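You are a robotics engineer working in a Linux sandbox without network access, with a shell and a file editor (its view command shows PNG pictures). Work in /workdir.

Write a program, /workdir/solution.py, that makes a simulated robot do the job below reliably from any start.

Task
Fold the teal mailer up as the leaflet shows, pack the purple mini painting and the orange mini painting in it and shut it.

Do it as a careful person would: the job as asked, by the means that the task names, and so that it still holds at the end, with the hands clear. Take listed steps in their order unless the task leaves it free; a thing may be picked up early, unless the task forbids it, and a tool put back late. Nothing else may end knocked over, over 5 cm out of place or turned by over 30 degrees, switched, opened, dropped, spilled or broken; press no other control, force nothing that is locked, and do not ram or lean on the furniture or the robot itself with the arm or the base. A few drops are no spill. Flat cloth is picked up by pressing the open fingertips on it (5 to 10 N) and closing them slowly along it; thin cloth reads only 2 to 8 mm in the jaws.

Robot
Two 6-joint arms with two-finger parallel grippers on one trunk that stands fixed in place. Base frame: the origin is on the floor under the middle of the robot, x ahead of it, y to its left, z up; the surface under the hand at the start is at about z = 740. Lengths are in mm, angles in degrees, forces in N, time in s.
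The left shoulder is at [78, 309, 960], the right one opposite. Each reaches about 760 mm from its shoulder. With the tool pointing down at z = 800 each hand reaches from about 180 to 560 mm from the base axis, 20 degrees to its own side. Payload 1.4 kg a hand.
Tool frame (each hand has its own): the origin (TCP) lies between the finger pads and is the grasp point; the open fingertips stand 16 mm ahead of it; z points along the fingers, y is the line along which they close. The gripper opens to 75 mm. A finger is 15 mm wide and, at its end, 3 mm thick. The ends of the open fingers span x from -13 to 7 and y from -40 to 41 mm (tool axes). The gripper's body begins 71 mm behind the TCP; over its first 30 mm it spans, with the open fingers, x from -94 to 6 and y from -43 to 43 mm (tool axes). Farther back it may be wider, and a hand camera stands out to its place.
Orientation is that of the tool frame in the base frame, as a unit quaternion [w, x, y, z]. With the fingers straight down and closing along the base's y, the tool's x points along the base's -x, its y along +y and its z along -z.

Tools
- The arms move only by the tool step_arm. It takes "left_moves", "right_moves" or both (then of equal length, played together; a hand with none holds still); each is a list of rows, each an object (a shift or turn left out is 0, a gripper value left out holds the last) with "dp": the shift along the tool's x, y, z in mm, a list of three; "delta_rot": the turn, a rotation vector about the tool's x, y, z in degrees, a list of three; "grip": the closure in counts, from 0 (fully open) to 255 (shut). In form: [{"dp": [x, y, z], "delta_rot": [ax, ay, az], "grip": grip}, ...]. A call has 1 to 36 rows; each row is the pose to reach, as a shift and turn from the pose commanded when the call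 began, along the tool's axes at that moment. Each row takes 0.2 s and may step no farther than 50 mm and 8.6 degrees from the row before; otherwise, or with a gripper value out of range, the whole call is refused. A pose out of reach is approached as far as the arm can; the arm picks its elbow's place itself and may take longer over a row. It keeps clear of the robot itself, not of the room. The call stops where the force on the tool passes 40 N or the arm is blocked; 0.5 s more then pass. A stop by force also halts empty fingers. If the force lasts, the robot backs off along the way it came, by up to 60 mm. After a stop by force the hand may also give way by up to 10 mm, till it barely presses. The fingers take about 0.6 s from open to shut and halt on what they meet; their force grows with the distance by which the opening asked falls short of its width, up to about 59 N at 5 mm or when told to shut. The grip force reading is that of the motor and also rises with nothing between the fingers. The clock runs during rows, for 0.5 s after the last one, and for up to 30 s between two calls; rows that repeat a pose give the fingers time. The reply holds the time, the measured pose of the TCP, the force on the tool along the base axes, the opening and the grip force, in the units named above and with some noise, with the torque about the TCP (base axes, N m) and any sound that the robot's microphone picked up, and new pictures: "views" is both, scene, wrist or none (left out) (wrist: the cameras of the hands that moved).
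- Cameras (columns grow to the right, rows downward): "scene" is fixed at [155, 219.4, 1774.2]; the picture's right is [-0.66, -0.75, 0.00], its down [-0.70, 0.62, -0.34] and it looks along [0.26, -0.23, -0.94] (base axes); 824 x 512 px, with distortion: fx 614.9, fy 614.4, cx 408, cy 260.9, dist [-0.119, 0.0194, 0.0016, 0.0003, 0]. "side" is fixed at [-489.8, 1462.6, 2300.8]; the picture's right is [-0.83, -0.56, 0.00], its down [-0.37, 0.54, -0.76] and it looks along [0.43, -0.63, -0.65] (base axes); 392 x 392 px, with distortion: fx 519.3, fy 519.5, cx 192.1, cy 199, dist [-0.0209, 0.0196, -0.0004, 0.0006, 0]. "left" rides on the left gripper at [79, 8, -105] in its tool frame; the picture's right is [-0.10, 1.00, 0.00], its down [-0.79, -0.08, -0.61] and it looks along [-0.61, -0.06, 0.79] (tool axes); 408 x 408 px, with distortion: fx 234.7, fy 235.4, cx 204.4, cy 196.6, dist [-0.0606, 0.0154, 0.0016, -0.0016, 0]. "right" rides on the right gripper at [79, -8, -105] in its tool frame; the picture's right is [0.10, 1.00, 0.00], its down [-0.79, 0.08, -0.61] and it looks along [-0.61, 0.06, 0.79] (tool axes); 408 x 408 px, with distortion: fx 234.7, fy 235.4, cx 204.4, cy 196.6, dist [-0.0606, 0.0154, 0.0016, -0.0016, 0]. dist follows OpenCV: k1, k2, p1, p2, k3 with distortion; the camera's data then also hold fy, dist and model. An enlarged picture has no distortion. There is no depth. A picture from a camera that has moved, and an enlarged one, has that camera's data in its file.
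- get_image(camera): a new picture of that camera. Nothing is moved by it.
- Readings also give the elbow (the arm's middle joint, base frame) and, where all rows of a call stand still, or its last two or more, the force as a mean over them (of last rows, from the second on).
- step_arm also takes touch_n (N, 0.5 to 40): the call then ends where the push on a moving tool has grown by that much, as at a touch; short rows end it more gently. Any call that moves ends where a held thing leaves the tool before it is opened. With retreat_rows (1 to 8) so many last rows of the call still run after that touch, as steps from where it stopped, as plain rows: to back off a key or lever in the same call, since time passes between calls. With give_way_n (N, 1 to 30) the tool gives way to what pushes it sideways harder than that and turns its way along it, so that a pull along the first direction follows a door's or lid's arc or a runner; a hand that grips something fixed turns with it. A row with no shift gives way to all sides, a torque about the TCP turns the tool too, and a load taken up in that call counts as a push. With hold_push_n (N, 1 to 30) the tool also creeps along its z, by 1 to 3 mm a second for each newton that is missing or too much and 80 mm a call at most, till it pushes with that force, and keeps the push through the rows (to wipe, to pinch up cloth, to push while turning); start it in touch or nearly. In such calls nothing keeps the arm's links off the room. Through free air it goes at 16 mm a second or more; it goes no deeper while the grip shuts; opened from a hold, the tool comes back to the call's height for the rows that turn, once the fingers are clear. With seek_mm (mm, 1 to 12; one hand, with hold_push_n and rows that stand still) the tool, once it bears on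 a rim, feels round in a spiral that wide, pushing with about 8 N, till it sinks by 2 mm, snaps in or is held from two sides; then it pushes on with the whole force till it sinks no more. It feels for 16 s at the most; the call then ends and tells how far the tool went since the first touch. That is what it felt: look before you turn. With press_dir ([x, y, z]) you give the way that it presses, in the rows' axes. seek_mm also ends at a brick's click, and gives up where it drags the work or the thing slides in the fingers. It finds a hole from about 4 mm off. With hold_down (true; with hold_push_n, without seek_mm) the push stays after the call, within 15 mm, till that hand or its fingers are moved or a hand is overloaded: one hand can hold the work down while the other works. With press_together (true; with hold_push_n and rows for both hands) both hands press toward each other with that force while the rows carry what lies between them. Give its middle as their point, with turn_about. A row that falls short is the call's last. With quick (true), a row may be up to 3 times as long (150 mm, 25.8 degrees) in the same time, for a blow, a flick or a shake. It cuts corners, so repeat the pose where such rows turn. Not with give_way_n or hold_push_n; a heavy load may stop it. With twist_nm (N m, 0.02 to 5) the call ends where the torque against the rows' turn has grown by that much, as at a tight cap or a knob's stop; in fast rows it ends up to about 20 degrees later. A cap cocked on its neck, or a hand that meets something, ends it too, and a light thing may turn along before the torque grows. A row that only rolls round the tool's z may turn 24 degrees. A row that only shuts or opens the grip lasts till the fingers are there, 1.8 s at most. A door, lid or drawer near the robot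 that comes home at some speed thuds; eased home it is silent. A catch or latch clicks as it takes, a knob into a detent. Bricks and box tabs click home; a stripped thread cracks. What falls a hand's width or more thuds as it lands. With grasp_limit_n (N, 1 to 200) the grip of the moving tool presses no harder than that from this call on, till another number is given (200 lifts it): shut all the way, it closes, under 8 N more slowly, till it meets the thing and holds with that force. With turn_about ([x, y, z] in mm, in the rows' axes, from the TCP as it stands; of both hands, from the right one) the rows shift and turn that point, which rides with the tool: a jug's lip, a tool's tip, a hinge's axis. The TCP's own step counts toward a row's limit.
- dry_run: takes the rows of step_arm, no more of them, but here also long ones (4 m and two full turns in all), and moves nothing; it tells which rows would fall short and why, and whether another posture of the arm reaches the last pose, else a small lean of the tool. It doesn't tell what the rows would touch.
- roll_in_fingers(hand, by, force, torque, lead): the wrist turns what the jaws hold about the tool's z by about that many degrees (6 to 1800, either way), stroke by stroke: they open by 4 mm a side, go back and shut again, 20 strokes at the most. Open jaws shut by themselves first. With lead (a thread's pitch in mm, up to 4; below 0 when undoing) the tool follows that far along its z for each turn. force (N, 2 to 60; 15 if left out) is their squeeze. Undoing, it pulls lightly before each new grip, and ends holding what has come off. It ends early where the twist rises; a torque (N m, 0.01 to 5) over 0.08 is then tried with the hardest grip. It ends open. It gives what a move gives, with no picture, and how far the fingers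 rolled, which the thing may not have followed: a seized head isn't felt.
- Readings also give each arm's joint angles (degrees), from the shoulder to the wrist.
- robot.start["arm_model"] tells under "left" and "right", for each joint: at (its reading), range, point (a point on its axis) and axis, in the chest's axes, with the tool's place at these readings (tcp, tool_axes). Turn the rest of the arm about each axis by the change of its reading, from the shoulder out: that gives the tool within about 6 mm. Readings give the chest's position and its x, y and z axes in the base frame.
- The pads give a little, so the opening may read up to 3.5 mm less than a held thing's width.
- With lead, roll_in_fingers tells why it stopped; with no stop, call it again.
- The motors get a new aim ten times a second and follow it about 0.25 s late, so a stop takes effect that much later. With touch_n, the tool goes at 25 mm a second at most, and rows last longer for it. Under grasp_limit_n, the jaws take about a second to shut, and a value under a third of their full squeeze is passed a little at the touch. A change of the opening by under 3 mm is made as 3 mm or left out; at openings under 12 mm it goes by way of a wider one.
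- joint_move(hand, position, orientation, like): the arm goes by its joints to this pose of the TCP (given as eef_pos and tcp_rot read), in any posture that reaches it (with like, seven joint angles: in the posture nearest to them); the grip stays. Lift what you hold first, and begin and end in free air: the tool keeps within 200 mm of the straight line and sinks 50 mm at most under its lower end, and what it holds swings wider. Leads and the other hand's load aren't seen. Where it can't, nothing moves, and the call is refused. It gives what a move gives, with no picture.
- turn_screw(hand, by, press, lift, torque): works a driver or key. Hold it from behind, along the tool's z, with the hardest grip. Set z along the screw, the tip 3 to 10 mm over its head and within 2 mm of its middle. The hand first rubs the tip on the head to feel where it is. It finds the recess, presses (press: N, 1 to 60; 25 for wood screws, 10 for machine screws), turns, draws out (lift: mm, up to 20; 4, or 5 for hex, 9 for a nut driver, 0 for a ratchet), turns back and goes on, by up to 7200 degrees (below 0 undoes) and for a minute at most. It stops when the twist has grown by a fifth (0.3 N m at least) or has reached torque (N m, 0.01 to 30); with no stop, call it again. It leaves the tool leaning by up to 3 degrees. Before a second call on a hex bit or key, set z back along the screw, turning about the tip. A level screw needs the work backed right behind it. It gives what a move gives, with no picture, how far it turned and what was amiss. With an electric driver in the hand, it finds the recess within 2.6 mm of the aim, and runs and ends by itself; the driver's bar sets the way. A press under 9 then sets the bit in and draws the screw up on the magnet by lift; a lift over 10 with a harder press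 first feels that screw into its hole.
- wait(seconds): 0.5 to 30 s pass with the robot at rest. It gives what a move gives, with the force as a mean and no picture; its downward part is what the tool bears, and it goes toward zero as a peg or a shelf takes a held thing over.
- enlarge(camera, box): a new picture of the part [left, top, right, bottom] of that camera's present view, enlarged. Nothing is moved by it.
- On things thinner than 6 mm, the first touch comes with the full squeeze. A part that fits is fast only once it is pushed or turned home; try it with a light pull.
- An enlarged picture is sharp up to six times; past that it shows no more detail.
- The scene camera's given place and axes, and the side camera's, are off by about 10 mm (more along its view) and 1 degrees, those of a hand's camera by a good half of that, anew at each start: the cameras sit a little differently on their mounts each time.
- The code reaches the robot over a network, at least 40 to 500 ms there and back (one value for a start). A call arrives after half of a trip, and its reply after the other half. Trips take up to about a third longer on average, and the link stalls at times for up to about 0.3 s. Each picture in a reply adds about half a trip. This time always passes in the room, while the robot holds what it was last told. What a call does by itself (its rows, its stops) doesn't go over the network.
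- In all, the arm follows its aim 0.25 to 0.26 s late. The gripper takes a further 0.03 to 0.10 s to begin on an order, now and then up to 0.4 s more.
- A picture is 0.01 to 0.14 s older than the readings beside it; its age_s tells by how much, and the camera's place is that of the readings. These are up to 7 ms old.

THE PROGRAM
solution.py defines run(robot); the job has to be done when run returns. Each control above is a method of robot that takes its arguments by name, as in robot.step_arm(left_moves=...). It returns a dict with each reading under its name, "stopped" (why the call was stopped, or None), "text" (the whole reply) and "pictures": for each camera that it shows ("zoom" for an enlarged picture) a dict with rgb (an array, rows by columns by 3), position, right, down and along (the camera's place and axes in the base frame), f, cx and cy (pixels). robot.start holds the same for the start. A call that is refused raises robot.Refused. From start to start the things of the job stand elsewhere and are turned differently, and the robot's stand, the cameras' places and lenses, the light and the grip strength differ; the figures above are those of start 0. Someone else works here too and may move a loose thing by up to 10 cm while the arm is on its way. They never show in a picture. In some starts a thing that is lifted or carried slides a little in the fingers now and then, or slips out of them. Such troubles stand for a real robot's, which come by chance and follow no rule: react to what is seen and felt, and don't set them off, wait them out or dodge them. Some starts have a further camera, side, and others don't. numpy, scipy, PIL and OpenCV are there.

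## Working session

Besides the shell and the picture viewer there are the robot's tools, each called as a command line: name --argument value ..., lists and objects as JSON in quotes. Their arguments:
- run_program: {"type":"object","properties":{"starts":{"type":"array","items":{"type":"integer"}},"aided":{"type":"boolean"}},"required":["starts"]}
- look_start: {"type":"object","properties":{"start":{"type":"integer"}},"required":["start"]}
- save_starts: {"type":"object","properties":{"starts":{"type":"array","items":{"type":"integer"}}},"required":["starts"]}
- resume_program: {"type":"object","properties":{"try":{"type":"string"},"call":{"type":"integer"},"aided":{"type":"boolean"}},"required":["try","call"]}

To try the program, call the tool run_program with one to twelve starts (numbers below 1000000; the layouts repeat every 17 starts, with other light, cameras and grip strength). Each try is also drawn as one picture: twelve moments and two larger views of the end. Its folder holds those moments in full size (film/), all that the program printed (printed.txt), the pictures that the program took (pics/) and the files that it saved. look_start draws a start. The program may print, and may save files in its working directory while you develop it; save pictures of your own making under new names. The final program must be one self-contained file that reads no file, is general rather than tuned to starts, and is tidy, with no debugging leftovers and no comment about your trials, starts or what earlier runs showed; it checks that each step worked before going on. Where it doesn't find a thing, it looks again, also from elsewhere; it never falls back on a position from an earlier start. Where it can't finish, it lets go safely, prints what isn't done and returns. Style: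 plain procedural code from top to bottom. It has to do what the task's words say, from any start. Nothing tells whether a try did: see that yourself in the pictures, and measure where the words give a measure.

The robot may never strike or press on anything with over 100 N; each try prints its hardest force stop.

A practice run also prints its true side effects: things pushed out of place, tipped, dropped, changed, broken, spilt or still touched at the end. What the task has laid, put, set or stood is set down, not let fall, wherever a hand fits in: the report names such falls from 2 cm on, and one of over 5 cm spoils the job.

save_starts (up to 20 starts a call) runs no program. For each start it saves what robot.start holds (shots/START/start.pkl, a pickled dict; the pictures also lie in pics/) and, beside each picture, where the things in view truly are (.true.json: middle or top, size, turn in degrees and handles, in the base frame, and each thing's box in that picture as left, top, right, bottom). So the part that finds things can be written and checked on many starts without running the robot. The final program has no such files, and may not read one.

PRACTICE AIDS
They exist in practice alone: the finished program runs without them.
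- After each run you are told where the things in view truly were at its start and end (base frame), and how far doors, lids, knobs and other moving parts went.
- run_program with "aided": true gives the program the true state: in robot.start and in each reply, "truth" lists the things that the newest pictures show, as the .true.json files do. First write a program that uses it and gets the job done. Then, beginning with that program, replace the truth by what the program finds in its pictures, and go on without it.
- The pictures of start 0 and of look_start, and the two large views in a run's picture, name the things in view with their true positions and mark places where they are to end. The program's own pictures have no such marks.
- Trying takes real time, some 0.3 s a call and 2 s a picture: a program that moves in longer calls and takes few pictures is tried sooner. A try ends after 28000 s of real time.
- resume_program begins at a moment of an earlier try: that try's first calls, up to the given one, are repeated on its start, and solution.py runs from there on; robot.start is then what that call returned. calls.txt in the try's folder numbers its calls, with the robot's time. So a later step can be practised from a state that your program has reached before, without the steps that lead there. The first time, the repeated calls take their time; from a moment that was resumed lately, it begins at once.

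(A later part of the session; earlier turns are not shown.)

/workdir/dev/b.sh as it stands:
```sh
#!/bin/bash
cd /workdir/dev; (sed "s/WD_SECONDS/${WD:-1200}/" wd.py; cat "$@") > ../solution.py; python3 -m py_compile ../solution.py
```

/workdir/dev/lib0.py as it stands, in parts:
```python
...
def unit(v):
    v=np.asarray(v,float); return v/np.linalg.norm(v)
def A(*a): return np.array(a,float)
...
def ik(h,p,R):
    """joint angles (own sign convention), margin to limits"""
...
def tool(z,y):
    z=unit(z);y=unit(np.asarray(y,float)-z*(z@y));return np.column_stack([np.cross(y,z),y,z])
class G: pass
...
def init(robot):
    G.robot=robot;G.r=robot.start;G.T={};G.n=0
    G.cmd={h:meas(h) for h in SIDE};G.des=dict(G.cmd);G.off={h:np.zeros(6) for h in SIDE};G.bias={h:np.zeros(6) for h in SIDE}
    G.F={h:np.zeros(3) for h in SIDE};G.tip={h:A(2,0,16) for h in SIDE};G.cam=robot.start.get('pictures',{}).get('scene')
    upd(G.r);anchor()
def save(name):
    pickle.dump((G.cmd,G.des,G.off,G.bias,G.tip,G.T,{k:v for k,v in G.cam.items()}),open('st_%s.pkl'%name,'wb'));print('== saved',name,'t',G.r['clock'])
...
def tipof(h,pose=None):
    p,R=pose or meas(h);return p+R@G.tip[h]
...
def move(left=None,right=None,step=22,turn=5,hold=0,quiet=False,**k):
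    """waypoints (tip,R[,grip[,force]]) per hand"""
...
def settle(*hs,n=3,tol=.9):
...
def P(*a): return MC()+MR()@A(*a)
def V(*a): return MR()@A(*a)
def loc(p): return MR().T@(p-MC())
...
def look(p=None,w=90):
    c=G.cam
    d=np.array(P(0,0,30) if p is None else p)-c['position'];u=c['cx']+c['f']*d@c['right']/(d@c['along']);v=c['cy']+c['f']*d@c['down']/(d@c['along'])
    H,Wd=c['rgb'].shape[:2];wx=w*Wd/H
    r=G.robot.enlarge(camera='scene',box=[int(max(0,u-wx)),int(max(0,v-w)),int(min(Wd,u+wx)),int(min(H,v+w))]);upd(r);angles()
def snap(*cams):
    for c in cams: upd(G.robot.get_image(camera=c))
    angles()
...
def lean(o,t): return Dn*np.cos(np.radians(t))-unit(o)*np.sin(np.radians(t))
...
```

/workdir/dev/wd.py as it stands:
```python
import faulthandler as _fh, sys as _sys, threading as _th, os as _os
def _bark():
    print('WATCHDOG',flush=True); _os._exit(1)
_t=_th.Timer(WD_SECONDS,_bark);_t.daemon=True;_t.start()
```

run_program --starts '[0]' --aided true

```text
start 0: the program ran to its end; ended at 45 s after 36 calls; force stops 0; side effects: gift box is still touched; gift box front is still touched; picture: runs/013_start0/film.png
truly, at the start (base frame, mm): teal mailer middle [412.0, 61.0, 741.0], turned -79.0 degrees; purple mini painting middle [296.0, -256.0, 749.0], turned 50.0 degrees; teal mailer inside top [416.0, 62.0, 743.0], turned -79.0 degrees; orange mini painting middle [457.0, -276.0, 749.0], turned -26.0 degrees; teal mailer right inner wall middle [448.0, -125.0, 741.0], turned to 0.0 degrees (shut 90.0, open 0.0); teal mailer right front ear middle [348.0, -64.0, 741.0], turned to -0.0 degrees (shut 90.0, open 0.0); teal mailer right wall top middle [442.0, -91.0, 741.0], turned to 0.0 degrees (shut 90.0, open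 0.0); teal mailer right outer wall middle [435.0, -57.0, 741.0], turned to -0.0 degrees (shut 90.0, open 0.0); teal mailer left inner wall middle [376.0, 246.0, 741.0], turned to 0.0 degrees (shut 90.0, open 0.0); teal mailer right back ear middle [518.0, -30.0, 741.0], turned to 0.0 degrees (shut 90.0, open 0.0); teal mailer front wall middle [326.0, 44.0, 741.0], turned to 0.0 degrees (shut 90.0, open 0.0); teal mailer left wall top middle [382.0, 213.0, 741.0], turned to 0.0 degrees (shut 90.0, open 0.0); teal mailer left outer wall middle [389.0, 179.0, 741.0], turned to -0.0 degrees (shut 90.0, open 0.0); teal mailer back wall middle [498.0, 78.0, 741.0], turned to -0.0 degrees (shut 90.0, open 0.0); teal mailer left back ear middle [476.0, 185.0, 741.0], turned to 0.0 degrees (shut 90.0, open 0.0); teal mailer right lid wing middle [603.0, -4.0, 741.0], turned to 0.0 degrees (shut 90.0, open 0.0)
truly, at the end (base frame, mm): teal mailer middle [417.0, 62.0, 741.0], turned -77.0 degrees; purple mini painting middle [296.0, -256.0, 749.0], turned 50.0 degrees; teal mailer inside top [421.0, 63.0, 743.0], turned -77.0 degrees; orange mini painting middle [457.0, -276.0, 749.0], turned -26.0 degrees; teal mailer front wall middle [332.0, 41.0, 742.0], turned to 0.4 degrees (shut 90.0, open 0.0); teal mailer left outer wall middle [389.0, 178.0, 742.0], turned to 0.0 degrees (shut 90.0, open 0.0); teal mailer left front ear middle [307.0, 148.0, 742.0], turned to 0.0 degrees (shut 90.0, open 0.0); teal mailer right front ear middle [358.0, -66.0, 742.0], turned to 0.0 degrees (shut 90.0, open 0.0); teal mailer left wall top middle [381.0, 212.0, 742.0], turned to -0.0 degrees (shut 90.0, open 0.0); teal mailer left back ear middle [476.0, 189.0, 742.0], turned to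 0.0 degrees (shut 90.0, open 0.0); teal mailer back wall middle [503.0, 82.0, 742.0], turned to 0.0 degrees (shut 90.0, open 0.0); teal mailer left inner wall middle [373.0, 246.0, 742.0], turned to -0.0 degrees (shut 90.0, open 0.0); teal mailer right outer wall middle [445.0, -55.0, 742.0], turned to 0.0 degrees (shut 90.0, open 0.0); teal mailer right wall top middle [453.0, -89.0, 742.0], turned to 0.0 degrees (shut 90.0, open 0.0); teal mailer left lid wing middle [564.0, 200.0, 742.0], turned to 0.0 degrees (shut 90.0, open 0.0); teal mailer right back ear middle [527.0, -25.0, 742.0], turned to 0.0 degrees (shut 90.0, open 0.0)
truly, parts that move: teal mailer right inner wall turns from 90 (shut) to 0 (open) degrees: 0 at the start, 0 to 0 on the way, 0 at the end; teal mailer right front ear turns from 90 (shut) to 0 (open) degrees: -0 at the start, -0 to -0 on the way, 0 at the end; teal mailer right wall top turns from 90 (shut) to 0 (open) degrees: 0 at the start, 0 to 0 on the way, 0 at the end; teal mailer right outer wall turns from 90 (shut) to 0 (open) degrees: -0 at the start, -0 to -0 on the way, 0 at the end; teal mailer left inner wall turns from 90 (shut) to 0 (open) degrees: 0 at the start, 0 to 0 on the way, -0 at the end; teal mailer right back ear turns from 90 (shut) to 0 (open) degrees: 0 at the start, 0 to 0 on the way, 0 at the end; teal mailer front wall turns from 90 (shut) to 0 (open) degrees: 0 at the start, 0 to 2.8 on the way, 0.4 at the end; teal mailer left wall top turns from 90 (shut) to 0 (open) degrees: 0 at the start, 0 to 0 on the way, -0 at the end
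t5 l [-45.4 -20.1  58.1] e[-0.4 -0.1 -1.9] F[ 0.2  0.  -0. ] o0 r [  31.8 -127.4   60.1] e[ 1.8 -1.4  0.1] F[-0.2  0.2  0.3] o75
t6 l [-45.  -21.3  10.5] e[-0.  -1.3  0.5] F[-0.1  0.2  0. ] o0 r [  30.1 -127.8    7.5] e[ 0.1 -1.8 -0.5] F[ 0.1  0.5 -1.4] o75
t9 l [-44.7 -20.1   9.7] e[ 0.3 -0.1 -0.3] F[-0.1  0.2  0.2] o0 r [  30.3 -125.6    8.8] e[0.3 0.4 0.8] F[-0.1  0.1 -0.4] o75
t10 l [-44.4 -20.4   5.7] e[ 0.6 -0.4  3.7] F[ 0.6  0.5 -2.6] o0 r [  31.2 -127.2    1.9] e[ 1.2 -1.2  1.9] F[-0.1  0.2 -1.7] o75
t13 l [-45.8 -20.7   3. ] e[-0.8 -0.7  1. ] F[  0.8  -0.4 -12.1] o0
t14 r [  29.7 -120.6    4.6] e[-0.3  3.4  3.1] F[-0.4  0.9 -0.5] o75
t15 r [  29.5 -117.6    2.8] e[-0.5  1.4  1.8] F[-0.1  2.7 -1.5] o75
t17 r [  32.2 -111.2    3.6] e[2.2 6.8 2.6] F[-0.7  5.8  0.3] o75
   box [416.0, 61.0, 741.0] -77.0 0 
t18 r [  32.7 -110.4    4.6] e[2.7 7.6 0.6] F[-0.7  5.4  1.2] o75
   box [416.0, 62.0, 741.0] -77.0 0 
t20 r [  32.7 -110.2    5.5] e[ 2.7  7.8 -0.5] F[-0.7  5.   1.8] o75
   box [417.0, 62.0, 741.0] -77.0 0 FW=1
t22 r [  32.7 -110.1    7.9] e[ 2.7  7.9 -1.2] F[-0.7  5.1  1.6] o75
   box [417.0, 62.0, 741.0] -77.0 0 FW=3
t23 r [ 20.8 -83.8  23.1] e[-9.2 34.2 11.1] F[0.  1.2 1.9] o75
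   box [417.0, 62.0, 741.0] -77.0 0 FW=1
t25 r [ 19.8 -80.5  26.4] e[-10.2  35.9   8.9] F[0.2 0.1 1.4] o75
   box [417.0, 62.0, 741.0] -77.0 0 FW=1
t27 r [ 22.  -79.   31.8] e[-8.  33.7  4.1] F[ 0.1 -0.3  1.2] o75
   box [417.0, 62.0, 741.0] -77.0 0 FW=1
t29 r [ 24.9 -78.5  38. ] e[-5.1 28.8  1. ] F[-0.  -0.3  0.1] o75
   box [417.0, 62.0, 741.0] -77.0 0 FW=1
t31 r [ 24.6 -76.8  45. ] e[-5.4 23.5 -0.4] F[ 0.   0.3 -1.3] o75
   box [417.0, 62.0, 741.0] -77.0 0 FW=1
t33 r [ 33.3 -96.4  45.4] e[3.3 3.9 0. ] F[-0.9 -0.6  0.8] o75
t34 r [  30.9 -117.    61.1] e[ 0.9 -0.4 -0.5] F[-0.1 -0.   0.1] o75
   box [417.0, 62.0, 741.0] -77.0 0 FW=1
   box [417.0, 62.0, 741.0] -77.0 0 FW=1
t41 r [  31.  -136.2    4.5] e[ 1.  -1.2 -0.5] F[-0.1  0.3  0. ] o0
t42 r [  30.9 -135.5    4.6] e[ 0.9 -0.5 -0.4] F[-0.1  0.1  0. ] o0
t44 r [  32.6 -114.3    2.8] e[ 2.6 -4.3 -2.2] F[ 0.   0.7 -0.4] o0
   box [417.0, 62.0, 741.0] -77.0 0
```

```bash
cd /workdir/dev; cat > e4.py <<'E'
def run(robot):
    init(robot)
    RL=tool(lean(V(-1,.35,0),45),V(-1,0,0))
    o=V(0,-1,0);X=30
    def arc(a,r,n=0): a=np.radians(a);return P(X,-56.5-r*np.cos(a)-n*np.sin(a),1.5+r*np.sin(a)-n*np.cos(a))
    def inw(a): return unit(arc(a,0)-arc(a,1))
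    H=P(-50,-20,0)
    for k,(ln,F) in enumerate(((7,4),(7,7),(14,5))):
        RR=tool(unit(lean(o,ln)-.2*V(1,0,0)),o)
        if ik('right',P(45,-130,30),RR)[1]<0: RR=tool(RR[:,2],-o)
        G.tip['right']=A(7,37.5*np.sign(RR[:,1]@o),16)
        if k==0:
            move(left=(H+A(0,0,60),RL,255),right=(P(X,-124,60),RR,0))
            move(left=(H+A(0,0,10),RL),right=(P(X,-124,8),RR));settle('left','right')
            move(left=(H+A(0,0,4),RL,None,(0,0,-2)),step=3)
            move(left=(H+A(0,0,4),RL,None,(0,0,-12)+o*1))
        else:
            move(right=(P(X,-124,20),RR));move(right=(P(X,-124,8),RR));settle('right')
        move(right=(P(X,-124,0),RR,None,(0,0,-1.5)),step=3)
        z0=loc(tipof('right'))[2]
        move(right=(P(X,-118,z0),RR,None,-o*F+A(0,0,-1.5)),step=2)
        snap('right')
        for z in (0,3,6,10):
            move(right=(P(X,-118,z0+z),RR,None,-o*F),step=1)
            snap('right')
        if G.T['front wall']['now']>4: break
    else: return
    for a in (15,25,35,45):
        move(right=(arc(a,62),RR,None,inw(a)*F),step=3)
        snap('right')
    move(right=(arc(45,62),RR));move(right=(arc(45,85),RR),step=5);snap('right')
    robot.wait(seconds=3);snap('right')
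    move(right=(P(X,-135,5),RR,255),step=10)
    G.tip['right']=A(2,0,16)
    RR=tool(lean(o,27),RR[:,1])
    move(right=(P(X,-135,5),RR),step=10)
    move(right=(P(X,-110,5),RR),step=5);snap('right')
    if G.T['front wall']['now']<8: return
    for top in (60,90,110,130,150):
        move(right=[(arc(a,50,4),RR) for a in np.arange(20,top+1,10)],step=8);snap('right')
        move(right=[(arc(a,50,4),RR) for a in np.arange(top,10,-10)],step=8,quiet=True);snap('right')
    robot.wait(seconds=10);snap('right')
    look(P(0,-50,0))
E
./b.sh lib0.py e4.py
```

```text
(no output)
```

run_program --starts '[0]' --aided true

```text
start 0: the program ran to its end; ended at 52 s after 49 calls; force stops 0; side effects: gift box is still touched; picture: runs/014_start0/film.png
truly, at the start (base frame, mm): teal mailer middle [412.0, 61.0, 741.0], turned -79.0 degrees; purple mini painting middle [296.0, -256.0, 749.0], turned 50.0 degrees; teal mailer inside top [416.0, 62.0, 743.0], turned -79.0 degrees; orange mini painting middle [457.0, -276.0, 749.0], turned -26.0 degrees; teal mailer right inner wall middle [448.0, -125.0, 741.0], turned to 0.0 degrees (shut 90.0, open 0.0); teal mailer right front ear middle [348.0, -64.0, 741.0], turned to -0.0 degrees (shut 90.0, open 0.0); teal mailer right wall top middle [442.0, -91.0, 741.0], turned to 0.0 degrees (shut 90.0, open 0.0); teal mailer right outer wall middle [435.0, -57.0, 741.0], turned to -0.0 degrees (shut 90.0, open 0.0); teal mailer left inner wall middle [376.0, 246.0, 741.0], turned to 0.0 degrees (shut 90.0, open 0.0); teal mailer right back ear middle [518.0, -30.0, 741.0], turned to 0.0 degrees (shut 90.0, open 0.0); teal mailer front wall middle [326.0, 44.0, 741.0], turned to 0.0 degrees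 (shut 90.0, open 0.0); teal mailer left wall top middle [382.0, 213.0, 741.0], turned to 0.0 degrees (shut 90.0, open 0.0); teal mailer left outer wall middle [389.0, 179.0, 741.0], turned to -0.0 degrees (shut 90.0, open 0.0); teal mailer back wall middle [498.0, 78.0, 741.0], turned to -0.0 degrees (shut 90.0, open 0.0); teal mailer left back ear middle [476.0, 185.0, 741.0], turned to 0.0 degrees (shut 90.0, open 0.0); teal mailer right lid wing middle [603.0, -4.0, 741.0], turned to 0.0 degrees (shut 90.0, open 0.0)
truly, at the end (base frame, mm): teal mailer middle [421.0, 64.0, 741.0], turned -74.0 degrees; purple mini painting middle [296.0, -256.0, 749.0], turned 50.0 degrees; teal mailer inside top [425.0, 65.0, 743.0], turned -74.0 degrees; orange mini painting middle [457.0, -276.0, 749.0], turned -26.0 degrees; teal mailer front wall middle [337.0, 39.0, 742.0], turned to 0.1 degrees (shut 90.0, open 0.0); teal mailer left outer wall middle [387.0, 179.0, 742.0], turned to 0.0 degrees (shut 90.0, open 0.0); teal mailer left front ear middle [307.0, 145.0, 742.0], turned to 0.0 degrees (shut 90.0, open 0.0); teal mailer left wall top middle [378.0, 212.0, 742.0], turned to -0.0 degrees (shut 90.0, open 0.0); teal mailer right front ear middle [369.0, -66.0, 742.0], turned to 0.0 degrees (shut 90.0, open 0.0); teal mailer left back ear middle [473.0, 194.0, 742.0], turned to 0.0 degrees (shut 90.0, open 0.0); teal mailer back wall middle [506.0, 89.0, 742.0], turned to 0.0 degrees (shut 90.0, open 0.0); teal mailer left inner wall middle [368.0, 245.0, 742.0], turned to -0.0 degrees (shut 90.0, open 0.0); teal mailer right outer wall middle [455.0, -51.0, 741.0], turned to -0.0 degrees (shut 90.0, open 0.0); teal mailer right wall top middle [465.0, -85.0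, 742.0], turned to 0.0 degrees (shut 90.0, open 0.0); teal mailer right back ear middle [535.0, -17.0, 742.0], turned to 0.0 degrees (shut 90.0, open 0.0); teal mailer right inner wall middle [474.0, -118.0, 742.0], turned to 0.0 degrees (shut 90.0, open 0.0)
truly, parts that move: teal mailer right inner wall turns from 90 (shut) to 0 (open) degrees: 0 at the start, 0 to 0 on the way, 0 at the end; teal mailer right front ear turns from 90 (shut) to 0 (open) degrees: -0 at the start, -0 to -0 on the way, 0 at the end; teal mailer right wall top turns from 90 (shut) to 0 (open) degrees: 0 at the start, 0 to 0 on the way, 0 at the end; teal mailer right outer wall turns from 90 (shut) to 0 (open) degrees: -0 at the start, -0 to 0.1 on the way, -0 at the end; teal mailer left inner wall turns from 90 (shut) to 0 (open) degrees: 0 at the start, 0 to 0 on the way, -0 at the end; teal mailer right back ear turns from 90 (shut) to 0 (open) degrees: 0 at the start, 0 to 0 on the way, 0 at the end; teal mailer front wall turns from 90 (shut) to 0 (open) degrees: 0 at the start, 0 to 0.1 on the way, 0.1 at the end; teal mailer left wall top turns from 90 (shut) to 0 (open) degrees: 0 at the start, 0 to 0 on the way, -0 at the end
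   7.4] e[ 0.1 -1.7 -0.6] F[-0.1  0.2 -0. ] o75
t9 l [-49.8 -20.3   9.4] e[ 0.2 -0.3 -0.6] F[-0.4  0.1  0.5] o0 r [  30.9 -125.5    7.7] e[ 0.9 -1.5 -0.3] F[-0.1  0.2 -0.1] o75
t10 l [-51.1 -20.2   5.7] e[-1.1 -0.2  1.7] F[ 0.4  0.  -2.1] o0
t12 l [-51.9 -20.7   2.9] e[-1.9 -0.7 -1.1] F[  0.4  -0.4 -11.3] o0
t14 r [  31.  -125.3    1.1] e[ 1.  -1.3  1.1] F[-0.   0.1 -1.7] o75
t15 r [  30.8 -115.1    1.4] e[0.8 2.9 0.3] F[-0.3  3.5 -1.6] o75
   box [413.0, 61.0, 741.0] -78.0 0 
t16 r [  30.2 -114.9    1.8] e[0.2 3.1 0.7] F[-0.4  3.7 -1. ] o75
   box [413.0, 61.0, 741.0] -78.0 0 
t18 r [  30.3 -114.2    3.3] e[ 0.3  3.8 -0.8] F[-0.3  3.5  0.1] o75
   box [413.0, 61.0, 741.0] -78.0 0 
t20 r [  29.  -105.2    6. ] e[-1.  12.8 -1. ] F[-0.2  2.2  1.3] o75
   box [413.0, 61.0, 741.0] -78.0 0 
t22 r [ 25.  -94.4  15.7] e[-5.  23.6  4.6] F[0.  1.  0.5] o75
   box [413.0, 61.0, 741.0] -78.0 0 
t23 r [  32.6 -122.6   16.6] e[ 2.6  1.4 -3.4] F[-0.4 -0.4  0.8] o75
t24 r [  31.7 -122.     6.5] e[ 1.7  2.  -1.5] F[-0.3 -0.5  0.7] o75
t27 r [  30.2 -124.5    7.8] e[ 0.2 -0.5 -0.2] F[ 0.   0.2 -0.4] o75
t28 r [  31.1 -125.7    0.9] e[ 1.1 -1.7  0.9] F[-0.1  0.4 -2.4] o75
t30 r [  29.4 -105.9    2.1] e[-0.6 12.1  1.2] F[-0.5  5.5 -1.5] o75
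   box [420.0, 64.0, 741.0] -74.0 0 
t32 r [  29.4 -105.6    2.5] e[-0.6 12.4  1.6] F[-0.6  5.5 -0.7] o75
   box [420.0, 64.0, 741.0] -74.0 0 
t33 r [  28.6 -104.1    5. ] e[-1.4 13.9  1.1] F[-0.5  5.3 -0.3] o75
   box [421.0, 64.0, 741.0] -74.0 0 
t35 r [ 18.5 -70.4  19.7] e[-11.5  47.6  12.8] F[-0.2  1.7 -1. ] o75
   box [421.0, 64.0, 741.0] -74.0 0 
t37 r [ 17.4 -67.6  24.2] e[-12.6  50.4  13.3] F[ 0.1  1.  -0.1] o75
   box [421.0, 64.0, 741.0] -74.0 0 
t39 r [  30.1 -122.9   19.3] e[ 0.1  1.1 -0.7] F[-0.2 -0.1 -0.2] o75
t40 r [  30.9 -124.9    7.9] e[ 0.9 -0.9 -0.1] F[-0.2  0.2 -0.5] o75
t42 r [  29.9 -124.3    7.8] e[-0.1 -0.3 -0.2] F[ 0.1 -0.   0.3] o75
t43 r [  30.9 -125.5    1.2] e[ 0.9 -1.5  1.2] F[-0.2  0.5 -2.7] o75
t45 r [  28.9 -105.5    2.3] e[-1.1 12.5  1.1] F[-0.2  3.  -0.1] o75
   box [421.0, 64.0, 741.0] -74.0 0 
t46 r [  28.9 -105.4    2.6] e[-1.1 12.6  1.4] F[-0.2  3.   1.3] o75
   box [421.0, 64.0, 741.0] -74.0 0 
t48 r [ 24.3 -90.8  10.8] e[-5.7 27.2  6.6] F[-0.   1.   1.4] o75
   box [421.0, 64.0, 741.0] -74.0 0 
t49 r [ 21.6 -85.6  15.7] e[-8.4 32.4  8.5] F[0.3 0.3 2. ] o75
   box [421.0, 64.0, 741.0] -74.0 0 
t51 r [ 19.8 -83.6  20.9] e[-10.2  34.4   9.7] F[ 0.7 -0.2  2.3] o75
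   box [421.0, 64.0, 741.0] -74.0 0
```

```bash
cd /workdir; ls; ls dev; cat dev/b.sh; cat dev/lib0.py
```

```text
__pycache__
dev
pics
runs
shots
solution.py
start0
tab.py
b.sh
chk.py
e1.py
e2.py
e3.py
e4.py
e5.py
kin.py
lib0.py
log0.pkl
mont.py
plot.py
pnp.pkl
pnp.py
rect.py
stiff.py
stiff2.py
t_loop.py
wd.py
#!/bin/bash
cd /workdir/dev; (sed "s/WD_SECONDS/${WD:-1200}/" wd.py; cat "$@") > ../solution.py; python3 -m py_compile ../solution.py
import numpy as np, cv2, pickle
from scipy.spatial.transform import Rotation as Rot
np.set_printoptions(precision=1,suppress=True,linewidth=200)
def rv(v): return Rot.from_rotvec(np.radians(np.asarray(v,float))).as_matrix()
def vr(R): return np.degrees(Rot.from_matrix(R).as_rotvec())
def q2R(q): return Rot.from_quat([q[1],q[2],q[3],q[0]]).as_matrix()
def unit(v):
    v=np.asarray(v,float); return v/np.linalg.norm(v)
def A(*a): return np.array(a,float)
SIDE={'left':1,'right':-1}
R0=A([0,0,1],[0,1,0],[-1,0,0])
def ik(h,p,R):
    """joint angles (own sign convention), margin to limits"""
    W=p-R@A(44.05,0,166.25)-A(60,300*SIDE[h],960)
    psi=np.arctan2(W[1],W[0]);Q=rv([0,0,-np.degrees(psi)])@R@R0.T
    phi=np.arctan2(-Q[2,0],Q[0,0]);t6=np.arcsin(np.clip(Q[1,0],-1,1));t7=np.arctan2(-Q[1,2],Q[1,1])
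    r=np.hypot(W[0],W[1])-20-74.05*np.cos(phi);z=W[2]+74.05*np.sin(phi)
    a,b=264.,np.hypot(245,60);d=np.hypot(r,z)
    if d>a+b-1: return np.zeros(6),-(d-a-b)/3-5
    q2=np.arctan2(r,z)-np.arccos((a*a+d*d-b*b)/(2*a*d))
    q4=np.pi-np.arccos((a*a+b*b-d*d)/(2*a*b))-np.arctan2(245,60)
    q=np.degrees([psi,q2,q4,phi-q2-q4,t6,t7])
    m=min(88-abs(q[3]),88-abs(q[4]),118-abs(q[5]),85-q[2],q[2]+70,118-q[1],q[1]+88)
    return q,m
def tool(z,y):
    z=unit(z);y=unit(np.asarray(y,float)-z*(z@y));return np.column_stack([np.cross(y,z),y,z])
class G: pass
DELTA=A(.25,.85,.58,.52,.57,.38)
def init(robot):
    G.robot=robot;G.r=robot.start;G.T={};G.n=0
    G.cmd={h:meas(h) for h in SIDE};G.des=dict(G.cmd);G.off={h:np.zeros(6) for h in SIDE};G.bias={h:np.zeros(6) for h in SIDE}
    G.F={h:np.zeros(3) for h in SIDE};G.tip={h:A(2,0,16) for h in SIDE};G.cam=robot.start.get('pictures',{}).get('scene')
    upd(G.r);anchor()
def save(name):
    pickle.dump((G.cmd,G.des,G.off,G.bias,G.tip,G.T,{k:v for k,v in G.cam.items()}),open('st_%s.pkl'%name,'wb'));print('== saved',name,'t',G.r['clock'])
def upd(r):
    if 'clock' in r and 'left_eef_pos' in r: G.r=r
    for t in r.get('truth',[]) or []: G.T[t['name'].replace('teal mailer ','')]=t
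def meas(h): return np.array(G.r[h+'_eef_pos']),q2R(G.r[h+'_tcp_rot'])
def tipof(h,pose=None):
    p,R=pose or meas(h);return p+R@G.tip[h]
def send(rows,**k):
    N=len(next(iter(rows.values())))
    for a in range(0,N,36):
        args={}
        for h in rows:
            p0,Ra=G.cmd[h];L=[]
            for q,g in rows[h][a:a+36]:
                p,R=fk(h,q)[:2]
                d=dict(dp=(Ra.T@(p-p0)).tolist(),delta_rot=vr(Ra.T@R).tolist())
                if g is not None:d['grip']=int(g)
                L.append(d)
            args[h+'_moves']=L;G.cmd[h]=(p,R)
        kk=dict(k)
        if a+36<N: kk.pop('views',None)
        r=G.robot.step_arm(**args,**kk);upd(r);G.n+=1
        if r['stopped']: print('  STOP',r['stopped'])
        for l in r['text'].split('\n'):
            if not l.startswith(('left_','right_','chest','clock','truth')) and 'joints allow' not in l and l.strip(): print('  >>',l[:200])
        if 'out of reach' in r['text']: raise RuntimeError('short')
    return r
def report(hs):
    print(f"t{G.r['clock']:.0f}",*[f"{h[0]} {loc(tipof(h))} e{MR().T@(tipof(h)-tipof(h,G.des[h]))} F{MR().T@force(h)} o{G.r[h+'_opening']:.0f}" for h in hs])
KP=A(80,80,80,10,10,10)*np.pi/180
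def jtip(h,q):
    p,R,J,_=fk(h,q);return J[:3]+np.cross(J[3:].T,R@G.tip[h]/1000).T
def wp(p,R,g=None,F=(0,0,0)): return (np.array(p,float),R,g,np.array(F,float))
def move(left=None,right=None,step=22,turn=5,hold=0,quiet=False,**k):
    """waypoints (tip,R[,grip[,force]]) per hand"""
    paths={h:[wp(*x) for x in (w if isinstance(w,list) else [w])] for h,w in(('left',left),('right',right)) if w is not None}
    n=max(len(w) for w in paths.values())
    rows={h:[] for h in paths};worst={h:99 for h in paths}
    for i in range(n):
        W={h:paths[h][min(i,len(paths[h])-1)] for h in paths}
        m=max(1,max(int(np.ceil(max(np.linalg.norm(W[h][0]-tipof(h,G.des[h]))/step,np.linalg.norm(vr(G.des[h][1].T@W[h][1]))/turn,np.linalg.norm(W[h][3]-G.F[h])/1.5))) for h in paths))
        for h in paths:
            p0=tipof(h,G.des[h]);Ra=G.des[h][1];dr=vr(Ra.T@W[h][1]);qp=ik(h,*G.des[h])[0];F0=G.F[h]
            for j in range(1,m+1):
                R=Ra@rv(dr*j/m);p=p0+(W[h][0]-p0)*j/m-R@G.tip[h];q,mg=ik(h,p,R);worst[h]=min(worst[h],mg)
                if mg<0: raise RuntimeError(f'limit {h} {q} {mg} at {loc(p)}')
                G.off[h]=np.clip(G.off[h]+6*(q-qp),-DELTA,DELTA);qp=q
                G.F[h]=F0+(W[h][3]-F0)*j/m
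                rows[h].append((q+G.off[h]+G.bias[h]+jtip(h,q).T@G.F[h]/KP,W[h][2]))
            G.des[h]=(p,R)
    for h in paths:
        rows[h]+=[rows[h][-1]]*hold
        if worst[h]<2: print('  !! LIMIT',h,round(worst[h],1))
    r=send(rows,**k)
    if not quiet: report(paths)
    return r
def force(h):
    qm=ik(h,*meas(h))[0];u=ik(h,*G.cmd[h])[0]-qm-G.off[h]-G.bias[h];w=1/(DELTA*KP)
    return np.linalg.lstsq(jtip(h,qm).T*w[:,None],u*KP*w,rcond=None)[0]
def settle(*hs,n=3,tol=.9):
    for i in range(n):
        rows={}
        for h in hs:
            if np.linalg.norm(tipof(h)-tipof(h,G.des[h]))<tol: continue
            qm=ik(h,*meas(h))[0];q=ik(h,*G.des[h])[0];e=q-qm;u=q+G.off[h]+G.bias[h]-qm;d=np.sign(e)
            o=np.where(abs(e)>.07,d*np.maximum(d*u,.75*DELTA),u-e)
            G.off[h]=np.clip(o,-DELTA,DELTA);G.bias[h]=o-G.off[h];rows[h]=[(q+o,None)]
        if not rows: break
        send(rows)
    report(hs)
def anchor(): G.M=dict(G.T['teal mailer'])
def MR(): return rv([0,0,G.M['yaw']])
def MC(): c=G.M['centre'];return A(c[0],c[1],740)
def P(*a): return MC()+MR()@A(*a)
def V(*a): return MR()@A(*a)
def loc(p): return MR().T@(p-MC())
def angles():
    ab=lambda n:''.join(w[0] for w in n.split()).upper()
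    m=G.T['teal mailer']
    print('   box',m['centre'],m['yaw'],m.get('tilt'),' '.join(f"{ab(n)}={t['now']:.0f}" for n,t in sorted(G.T.items()) if abs(t.get('now',0))>.6))
def look(p=None,w=90):
    c=G.cam
    d=np.array(P(0,0,30) if p is None else p)-c['position'];u=c['cx']+c['f']*d@c['right']/(d@c['along']);v=c['cy']+c['f']*d@c['down']/(d@c['along'])
    H,Wd=c['rgb'].shape[:2];wx=w*Wd/H
    r=G.robot.enlarge(camera='scene',box=[int(max(0,u-wx)),int(max(0,v-w)),int(min(Wd,u+wx)),int(min(H,v+w))]);upd(r);angles()
def snap(*cams):
    for c in cams: upd(G.robot.get_image(camera=c))
    angles()
Dn=A(0,0,-1)
def lean(o,t): return Dn*np.cos(np.radians(t))-unit(o)*np.sin(np.radians(t))
def fk(h,q):
    psi,q2,q4,q5,t6,t7=q;Z=rv([0,0,psi]);o=A(60,300*SIDE[h],960)
    p1=o+Z@A(20,0,0);R2=Z@rv([0,q2,0]);p2=p1+R2@A(0,0,264);R3=R2@rv([0,q4,0]);p3=p2+R3@A(245,0,60)
    R4=R3@rv([0,q5,0]);W=p3+R4@A(74.05,0,0);R5=R4@rv([0,0,t6]);R=R5@rv([t7,0,0])@R0
    p=W+R@A(44.05,0,166.25)
    ax=A([0,0,1],Z[:,1],Z[:,1],Z[:,1],R4[:,2],R5[:,0]);pt=A(o,p1,p2,p3,W,W)
    return p,R,np.vstack([np.cross(ax,p-pt).T/1000,ax.T]),pt
```

```bash
cd /workdir; cat dev/e3.py; echo ------; cat dev/e4.py; cat shots/0/pics/000_scene.true.json | head -c 3000
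```

```text
def run(robot):
    init(robot)
    RL=tool(lean(V(-1,0,0),25),A(0.5,1,0))
    RR=tool(lean(V(1,0,0),20),V(-1,0,0))
    G.tip['right']=A(2,-37.5,16)
    move(left=(P(0,0,60),RL,255),right=(P(235,0,60),RR,0))
    move(left=(P(0,0,15),RL),right=(P(235,0,15),RR));settle('left','right')
    move(left=(P(0,0,-10),RL),right=(P(235,0,-2),RR),step=5)
    snap('right')
    for x in (228,221,214,207):
        move(right=(P(x,0,-1),RR),step=4)
    snap('right')
    for x,z in ((207,3),(207,7),(206,12),(200,20),(190,25),(170,30)):
        move(right=(P(x,0,z),RR),step=3)
        snap('right')
    look(P(120,0,0))
------
def run(robot):
    init(robot)
    RL=tool(lean(V(-1,.35,0),45),V(-1,0,0))
    o=V(0,-1,0);X=30
    def arc(a,r,n=0): a=np.radians(a);return P(X,-56.5-r*np.cos(a)-n*np.sin(a),1.5+r*np.sin(a)-n*np.cos(a))
    def inw(a): return unit(arc(a,0)-arc(a,1))
    H=P(-50,-20,0)
    for k,(ln,F) in enumerate(((7,4),(7,7),(14,5))):
        RR=tool(unit(lean(o,ln)-.2*V(1,0,0)),o)
        if ik('right',P(45,-130,30),RR)[1]<0: RR=tool(RR[:,2],-o)
        G.tip['right']=A(7,37.5*np.sign(RR[:,1]@o),16)
        if k==0:
            move(left=(H+A(0,0,60),RL,255),right=(P(X,-124,60),RR,0))
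            move(left=(H+A(0,0,10),RL),right=(P(X,-124,8),RR));settle('left','right')
            move(left=(H+A(0,0,4),RL,None,(0,0,-2)),step=3)
            move(left=(H+A(0,0,4),RL,None,(0,0,-12)+o*1))
        else:
            move(right=(P(X,-124,20),RR));move(right=(P(X,-124,8),RR));settle('right')
        move(right=(P(X,-124,0),RR,None,(0,0,-1.5)),step=3)
        z0=loc(tipof('right'))[2]
        move(right=(P(X,-118,z0),RR,None,-o*F+A(0,0,-1.5)),step=2)
        snap('right')
        for z in (0,3,6,10):
            move(right=(P(X,-118,z0+z),RR,None,-o*F),step=1)
            snap('right')
        if G.T['front wall']['now']>4: break
    else: return
    for a in (15,25,35,45):
        move(right=(arc(a,62),RR,None,inw(a)*F),step=3)
        snap('right')
    move(right=(arc(45,62),RR));move(right=(arc(45,85),RR),step=5);snap('right')
    robot.wait(seconds=3);snap('right')
    move(right=(P(X,-135,5),RR,255),step=10)
    G.tip['right']=A(2,0,16)
    RR=tool(lean(o,27),RR[:,1])
    move(right=(P(X,-135,5),RR),step=10)
    move(right=(P(X,-110,5),RR),step=5);snap('right')
    if G.T['front wall']['now']<8: return
    for top in (60,90,110,130,150):
        move(right=[(arc(a,50,4),RR) for a in np.arange(20,top+1,10)],step=8);snap('right')
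        move(right=[(arc(a,50,4),RR) for a in np.arange(top,10,-10)],step=8,quiet=True);snap('right')
    robot.wait(seconds=10);snap('right')
    look(P(0,-50,0))
{"time_s": 0.0, "things": [{"name": "teal mailer", "centre": [412.0, 61.0, 741.0], "size": [176.0, 113.0, 3.0], "yaw": -79.0, "tilt": 0, "foot_top_z": [740.0, 743.0], "box": [323, 247, 437, 362]}, {"name": "purple mini painting", "centre": [296.0, -256.0, 749.0], "size": [102.0, 51.0, 18.0], "yaw": 50.0, "tilt": 0, "foot_top_z": [740.0, 758.0], "box": [524, 217, 585, 249]}, {"name": "teal mailer inside", "top": [416.0, 62.0, 743.0], "size": [132.0, 86.0], "yaw": -79.0}, {"name": "orange mini painting", "centre": [457.0, -276.0, 749.0], "size": [102.0, 51.0, 18.0], "yaw": -26.0, "tilt": 0, "foot_top_z": [740.0, 758.0], "box": [490, 156, 522, 196]}, {"name": "teal mailer right inner wall", "centre": [448.0, -125.0, 741.0], "handles": [[453.0, -148.0, 741.0]], "moves": "turns", "axis": [-0.98, -0.19, 0.0], "pivot": [442.0, -94.0, 741.0], "now": 0.0, "shut_open": [90.0, 0.0], "box": [410, 195, 476, 251]}, {"name": "teal mailer right front ear", "centre": [348.0, -64.0, 741.0], "handles": [[356.0, -82.0, 741.0]], "moves": "turns", "axis": [-0.98, -0.19, 0.0], "pivot": [341.0, -40.0, 741.0], "now": -0.0, "shut_open": [90.0, 0.0], "box": [437, 263, 474, 303]}, {"name": "teal mailer right wall top", "centre": [442.0, -91.0, 741.0], "moves": "turns", "axis": [-0.98, -0.19, 0.0], "pivot": [441.0, -88.0, 741.0], "now": 0.0, "shut_open": [90.0, 0.0], "box": [408, 219, 458, 254]}, {"name": "teal mailer right outer wall", "centre": [435.0, -57.0, 741.0], "moves": "turns", "axis": [-0.98, -0.19, 0.0], "pivot": [429.0, -26.0, 741.0], "now": -0.0, "shut_open": [90.0, 0.0], "box": [386, 220, 458, 281]}, {"name": "teal mailer left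 inner wall", "centre": [376.0, 246.0, 741.0], "handles": [[371.0, 269.0, 741.0]], "moves": "turns", "axis": [0.98, 0.19, 0.0], "pivot": [382.0, 216.0, 741.0], "now": 0.0, "shut_open": [90.0, 0.0], "box": [278, 356, 349, 423]}, {"name": "teal mailer right back ear", "centre": [518.0, -30.0, 741.0], "handles": [[518.0, -50.0, 741.0]], "moves": "turns", "axis": [-0.98, -0.19, 0.0], "pivot": [515.0, -5.0, 741.0], "now": 0.0, "shut_open": [90.0, 0.0], "box": [358, 213, 399, 247]}, {"name": "teal mailer front wall", "centre": [326.0, 44.0, 741.0], "moves": "turns", "axis": [-0.19, 0.98, 0.0], "pivot": [357.0, 50.0, 741.0], "now": 0.0, "shut_open": [90.0, 0.0], "box": [377, 283, 465, 383]}, {"name": "teal mailer left wall top", "centre": [382.0, 213.0, 741.0], "moves": "turns", "axis": [0.98, 0.19, 0.0], "pivot": [383.0, 209.0, 741.0], "now": 0.0, "shut_open": [90.0, 0.0], "box": [300, 353, 351, 394]}, {"name": "teal mailer left outer wall", "centre": [389.0, 179.0, 741.0], "moves": "turns", "axis": [0.98, 0.19, 0.0], "pivot": [395.0, 147.0, 741.0], "now": -0.0, "shut_open": [90.0, 0.0], "box": [300, 323, 376, 392]}, {"name": "teal mailer back wall", "centre": [498.0, 78.0, 741.0], "moves": "turns", "axis": [0.19, -0.98, 0.0], "pivot": [467.0, 72.0, 741.0], "now": -0.0, "shut_open": [90.0, 0.0], "box": [297, 229, 385, 321]}, {"name": "teal maile
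```

View /workdir/start0/pics/000_scene.png

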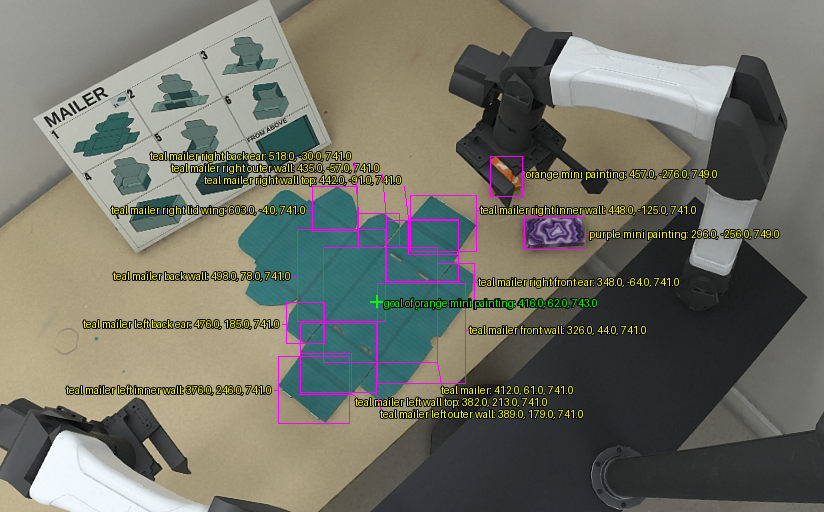

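```bash
cd /workdir; pip list 2>/dev/null | head -30; which gcc g++ cc; cat dev/e5.py; cat > dev/e6.py <<'EOF'
def run(robot):
    init(robot)
    RL=tool(lean(V(-1,0,0),25),A(0.5,1,0))
    RR=tool(lean(V(1,0,0),20),V(-1,0,0))
    G.tip['right']=A(2,-37.5,16)
    move(left=(P(0,0,60),RL,255),right=(P(235,0,60),RR,0),quiet=True)
    move(left=(P(0,0,15),RL),right=(P(235,0,15),RR),quiet=True);settle('left','right')
    move(left=(P(0,0,-10),RL),right=(P(235,0,-2),RR),step=5)
    for x in (228,221,214,207):
        move(right=(P(x,0,-1),RR),step=4,quiet=True)
    for x,z in ((207,3),(207,7),(206,12),(200,20),(190,30),(180,42),(165,55),(150,62)):
        move(right=(P(x,0,z),RR),step=3)
        if z>15: snap('right')
    move(right=(P(230,0,50),RR),step=8);snap('right')
    robot.wait(seconds=5);snap('right')
    look(P(120,0,0))
    save('a')
EOF
dev/b.sh lib0.py e6.py
```

```text
def run(robot):
    init(robot)
    rng=np.random.default_rng(0);log=[]
    D=np.diag([-1.,1,-1])
    for ly in (0,):
        pr=A(380,-190,740);pl=A(330,380,740)
        move(left=(pl+A(0,0,20),D,255),right=(pr+A(0,0,20),D,255))
        move(left=(pl-A(0,0,22),D),right=(pr-A(0,0,22),D),step=5)
        for i in range(50):
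            rows={h:[(ik(h,*G.des[h])[0]+rng.uniform(-1,1,6)*A(1.2,1.2,1.2,2,2.5,2.5),None)]*4 for h in SIDE}
            r=send(rows)
            log.append((dict(G.cmd),r))
        move(left=(pl+A(0,0,20),D),right=(pr+A(0,0,20),D))
    pickle.dump(log,open('k.pkl','wb'))
    print(r['text'])which: no gcc in (/usr/local/sbin:/usr/local/bin:/usr/sbin:/usr/bin:/sbin:/bin)
which: no g++ in (/usr/local/sbin:/usr/local/bin:/usr/sbin:/usr/bin:/sbin:/bin)
which: no cc in (/usr/local/sbin:/usr/local/bin:/usr/sbin:/usr/bin:/sbin:/bin)
```

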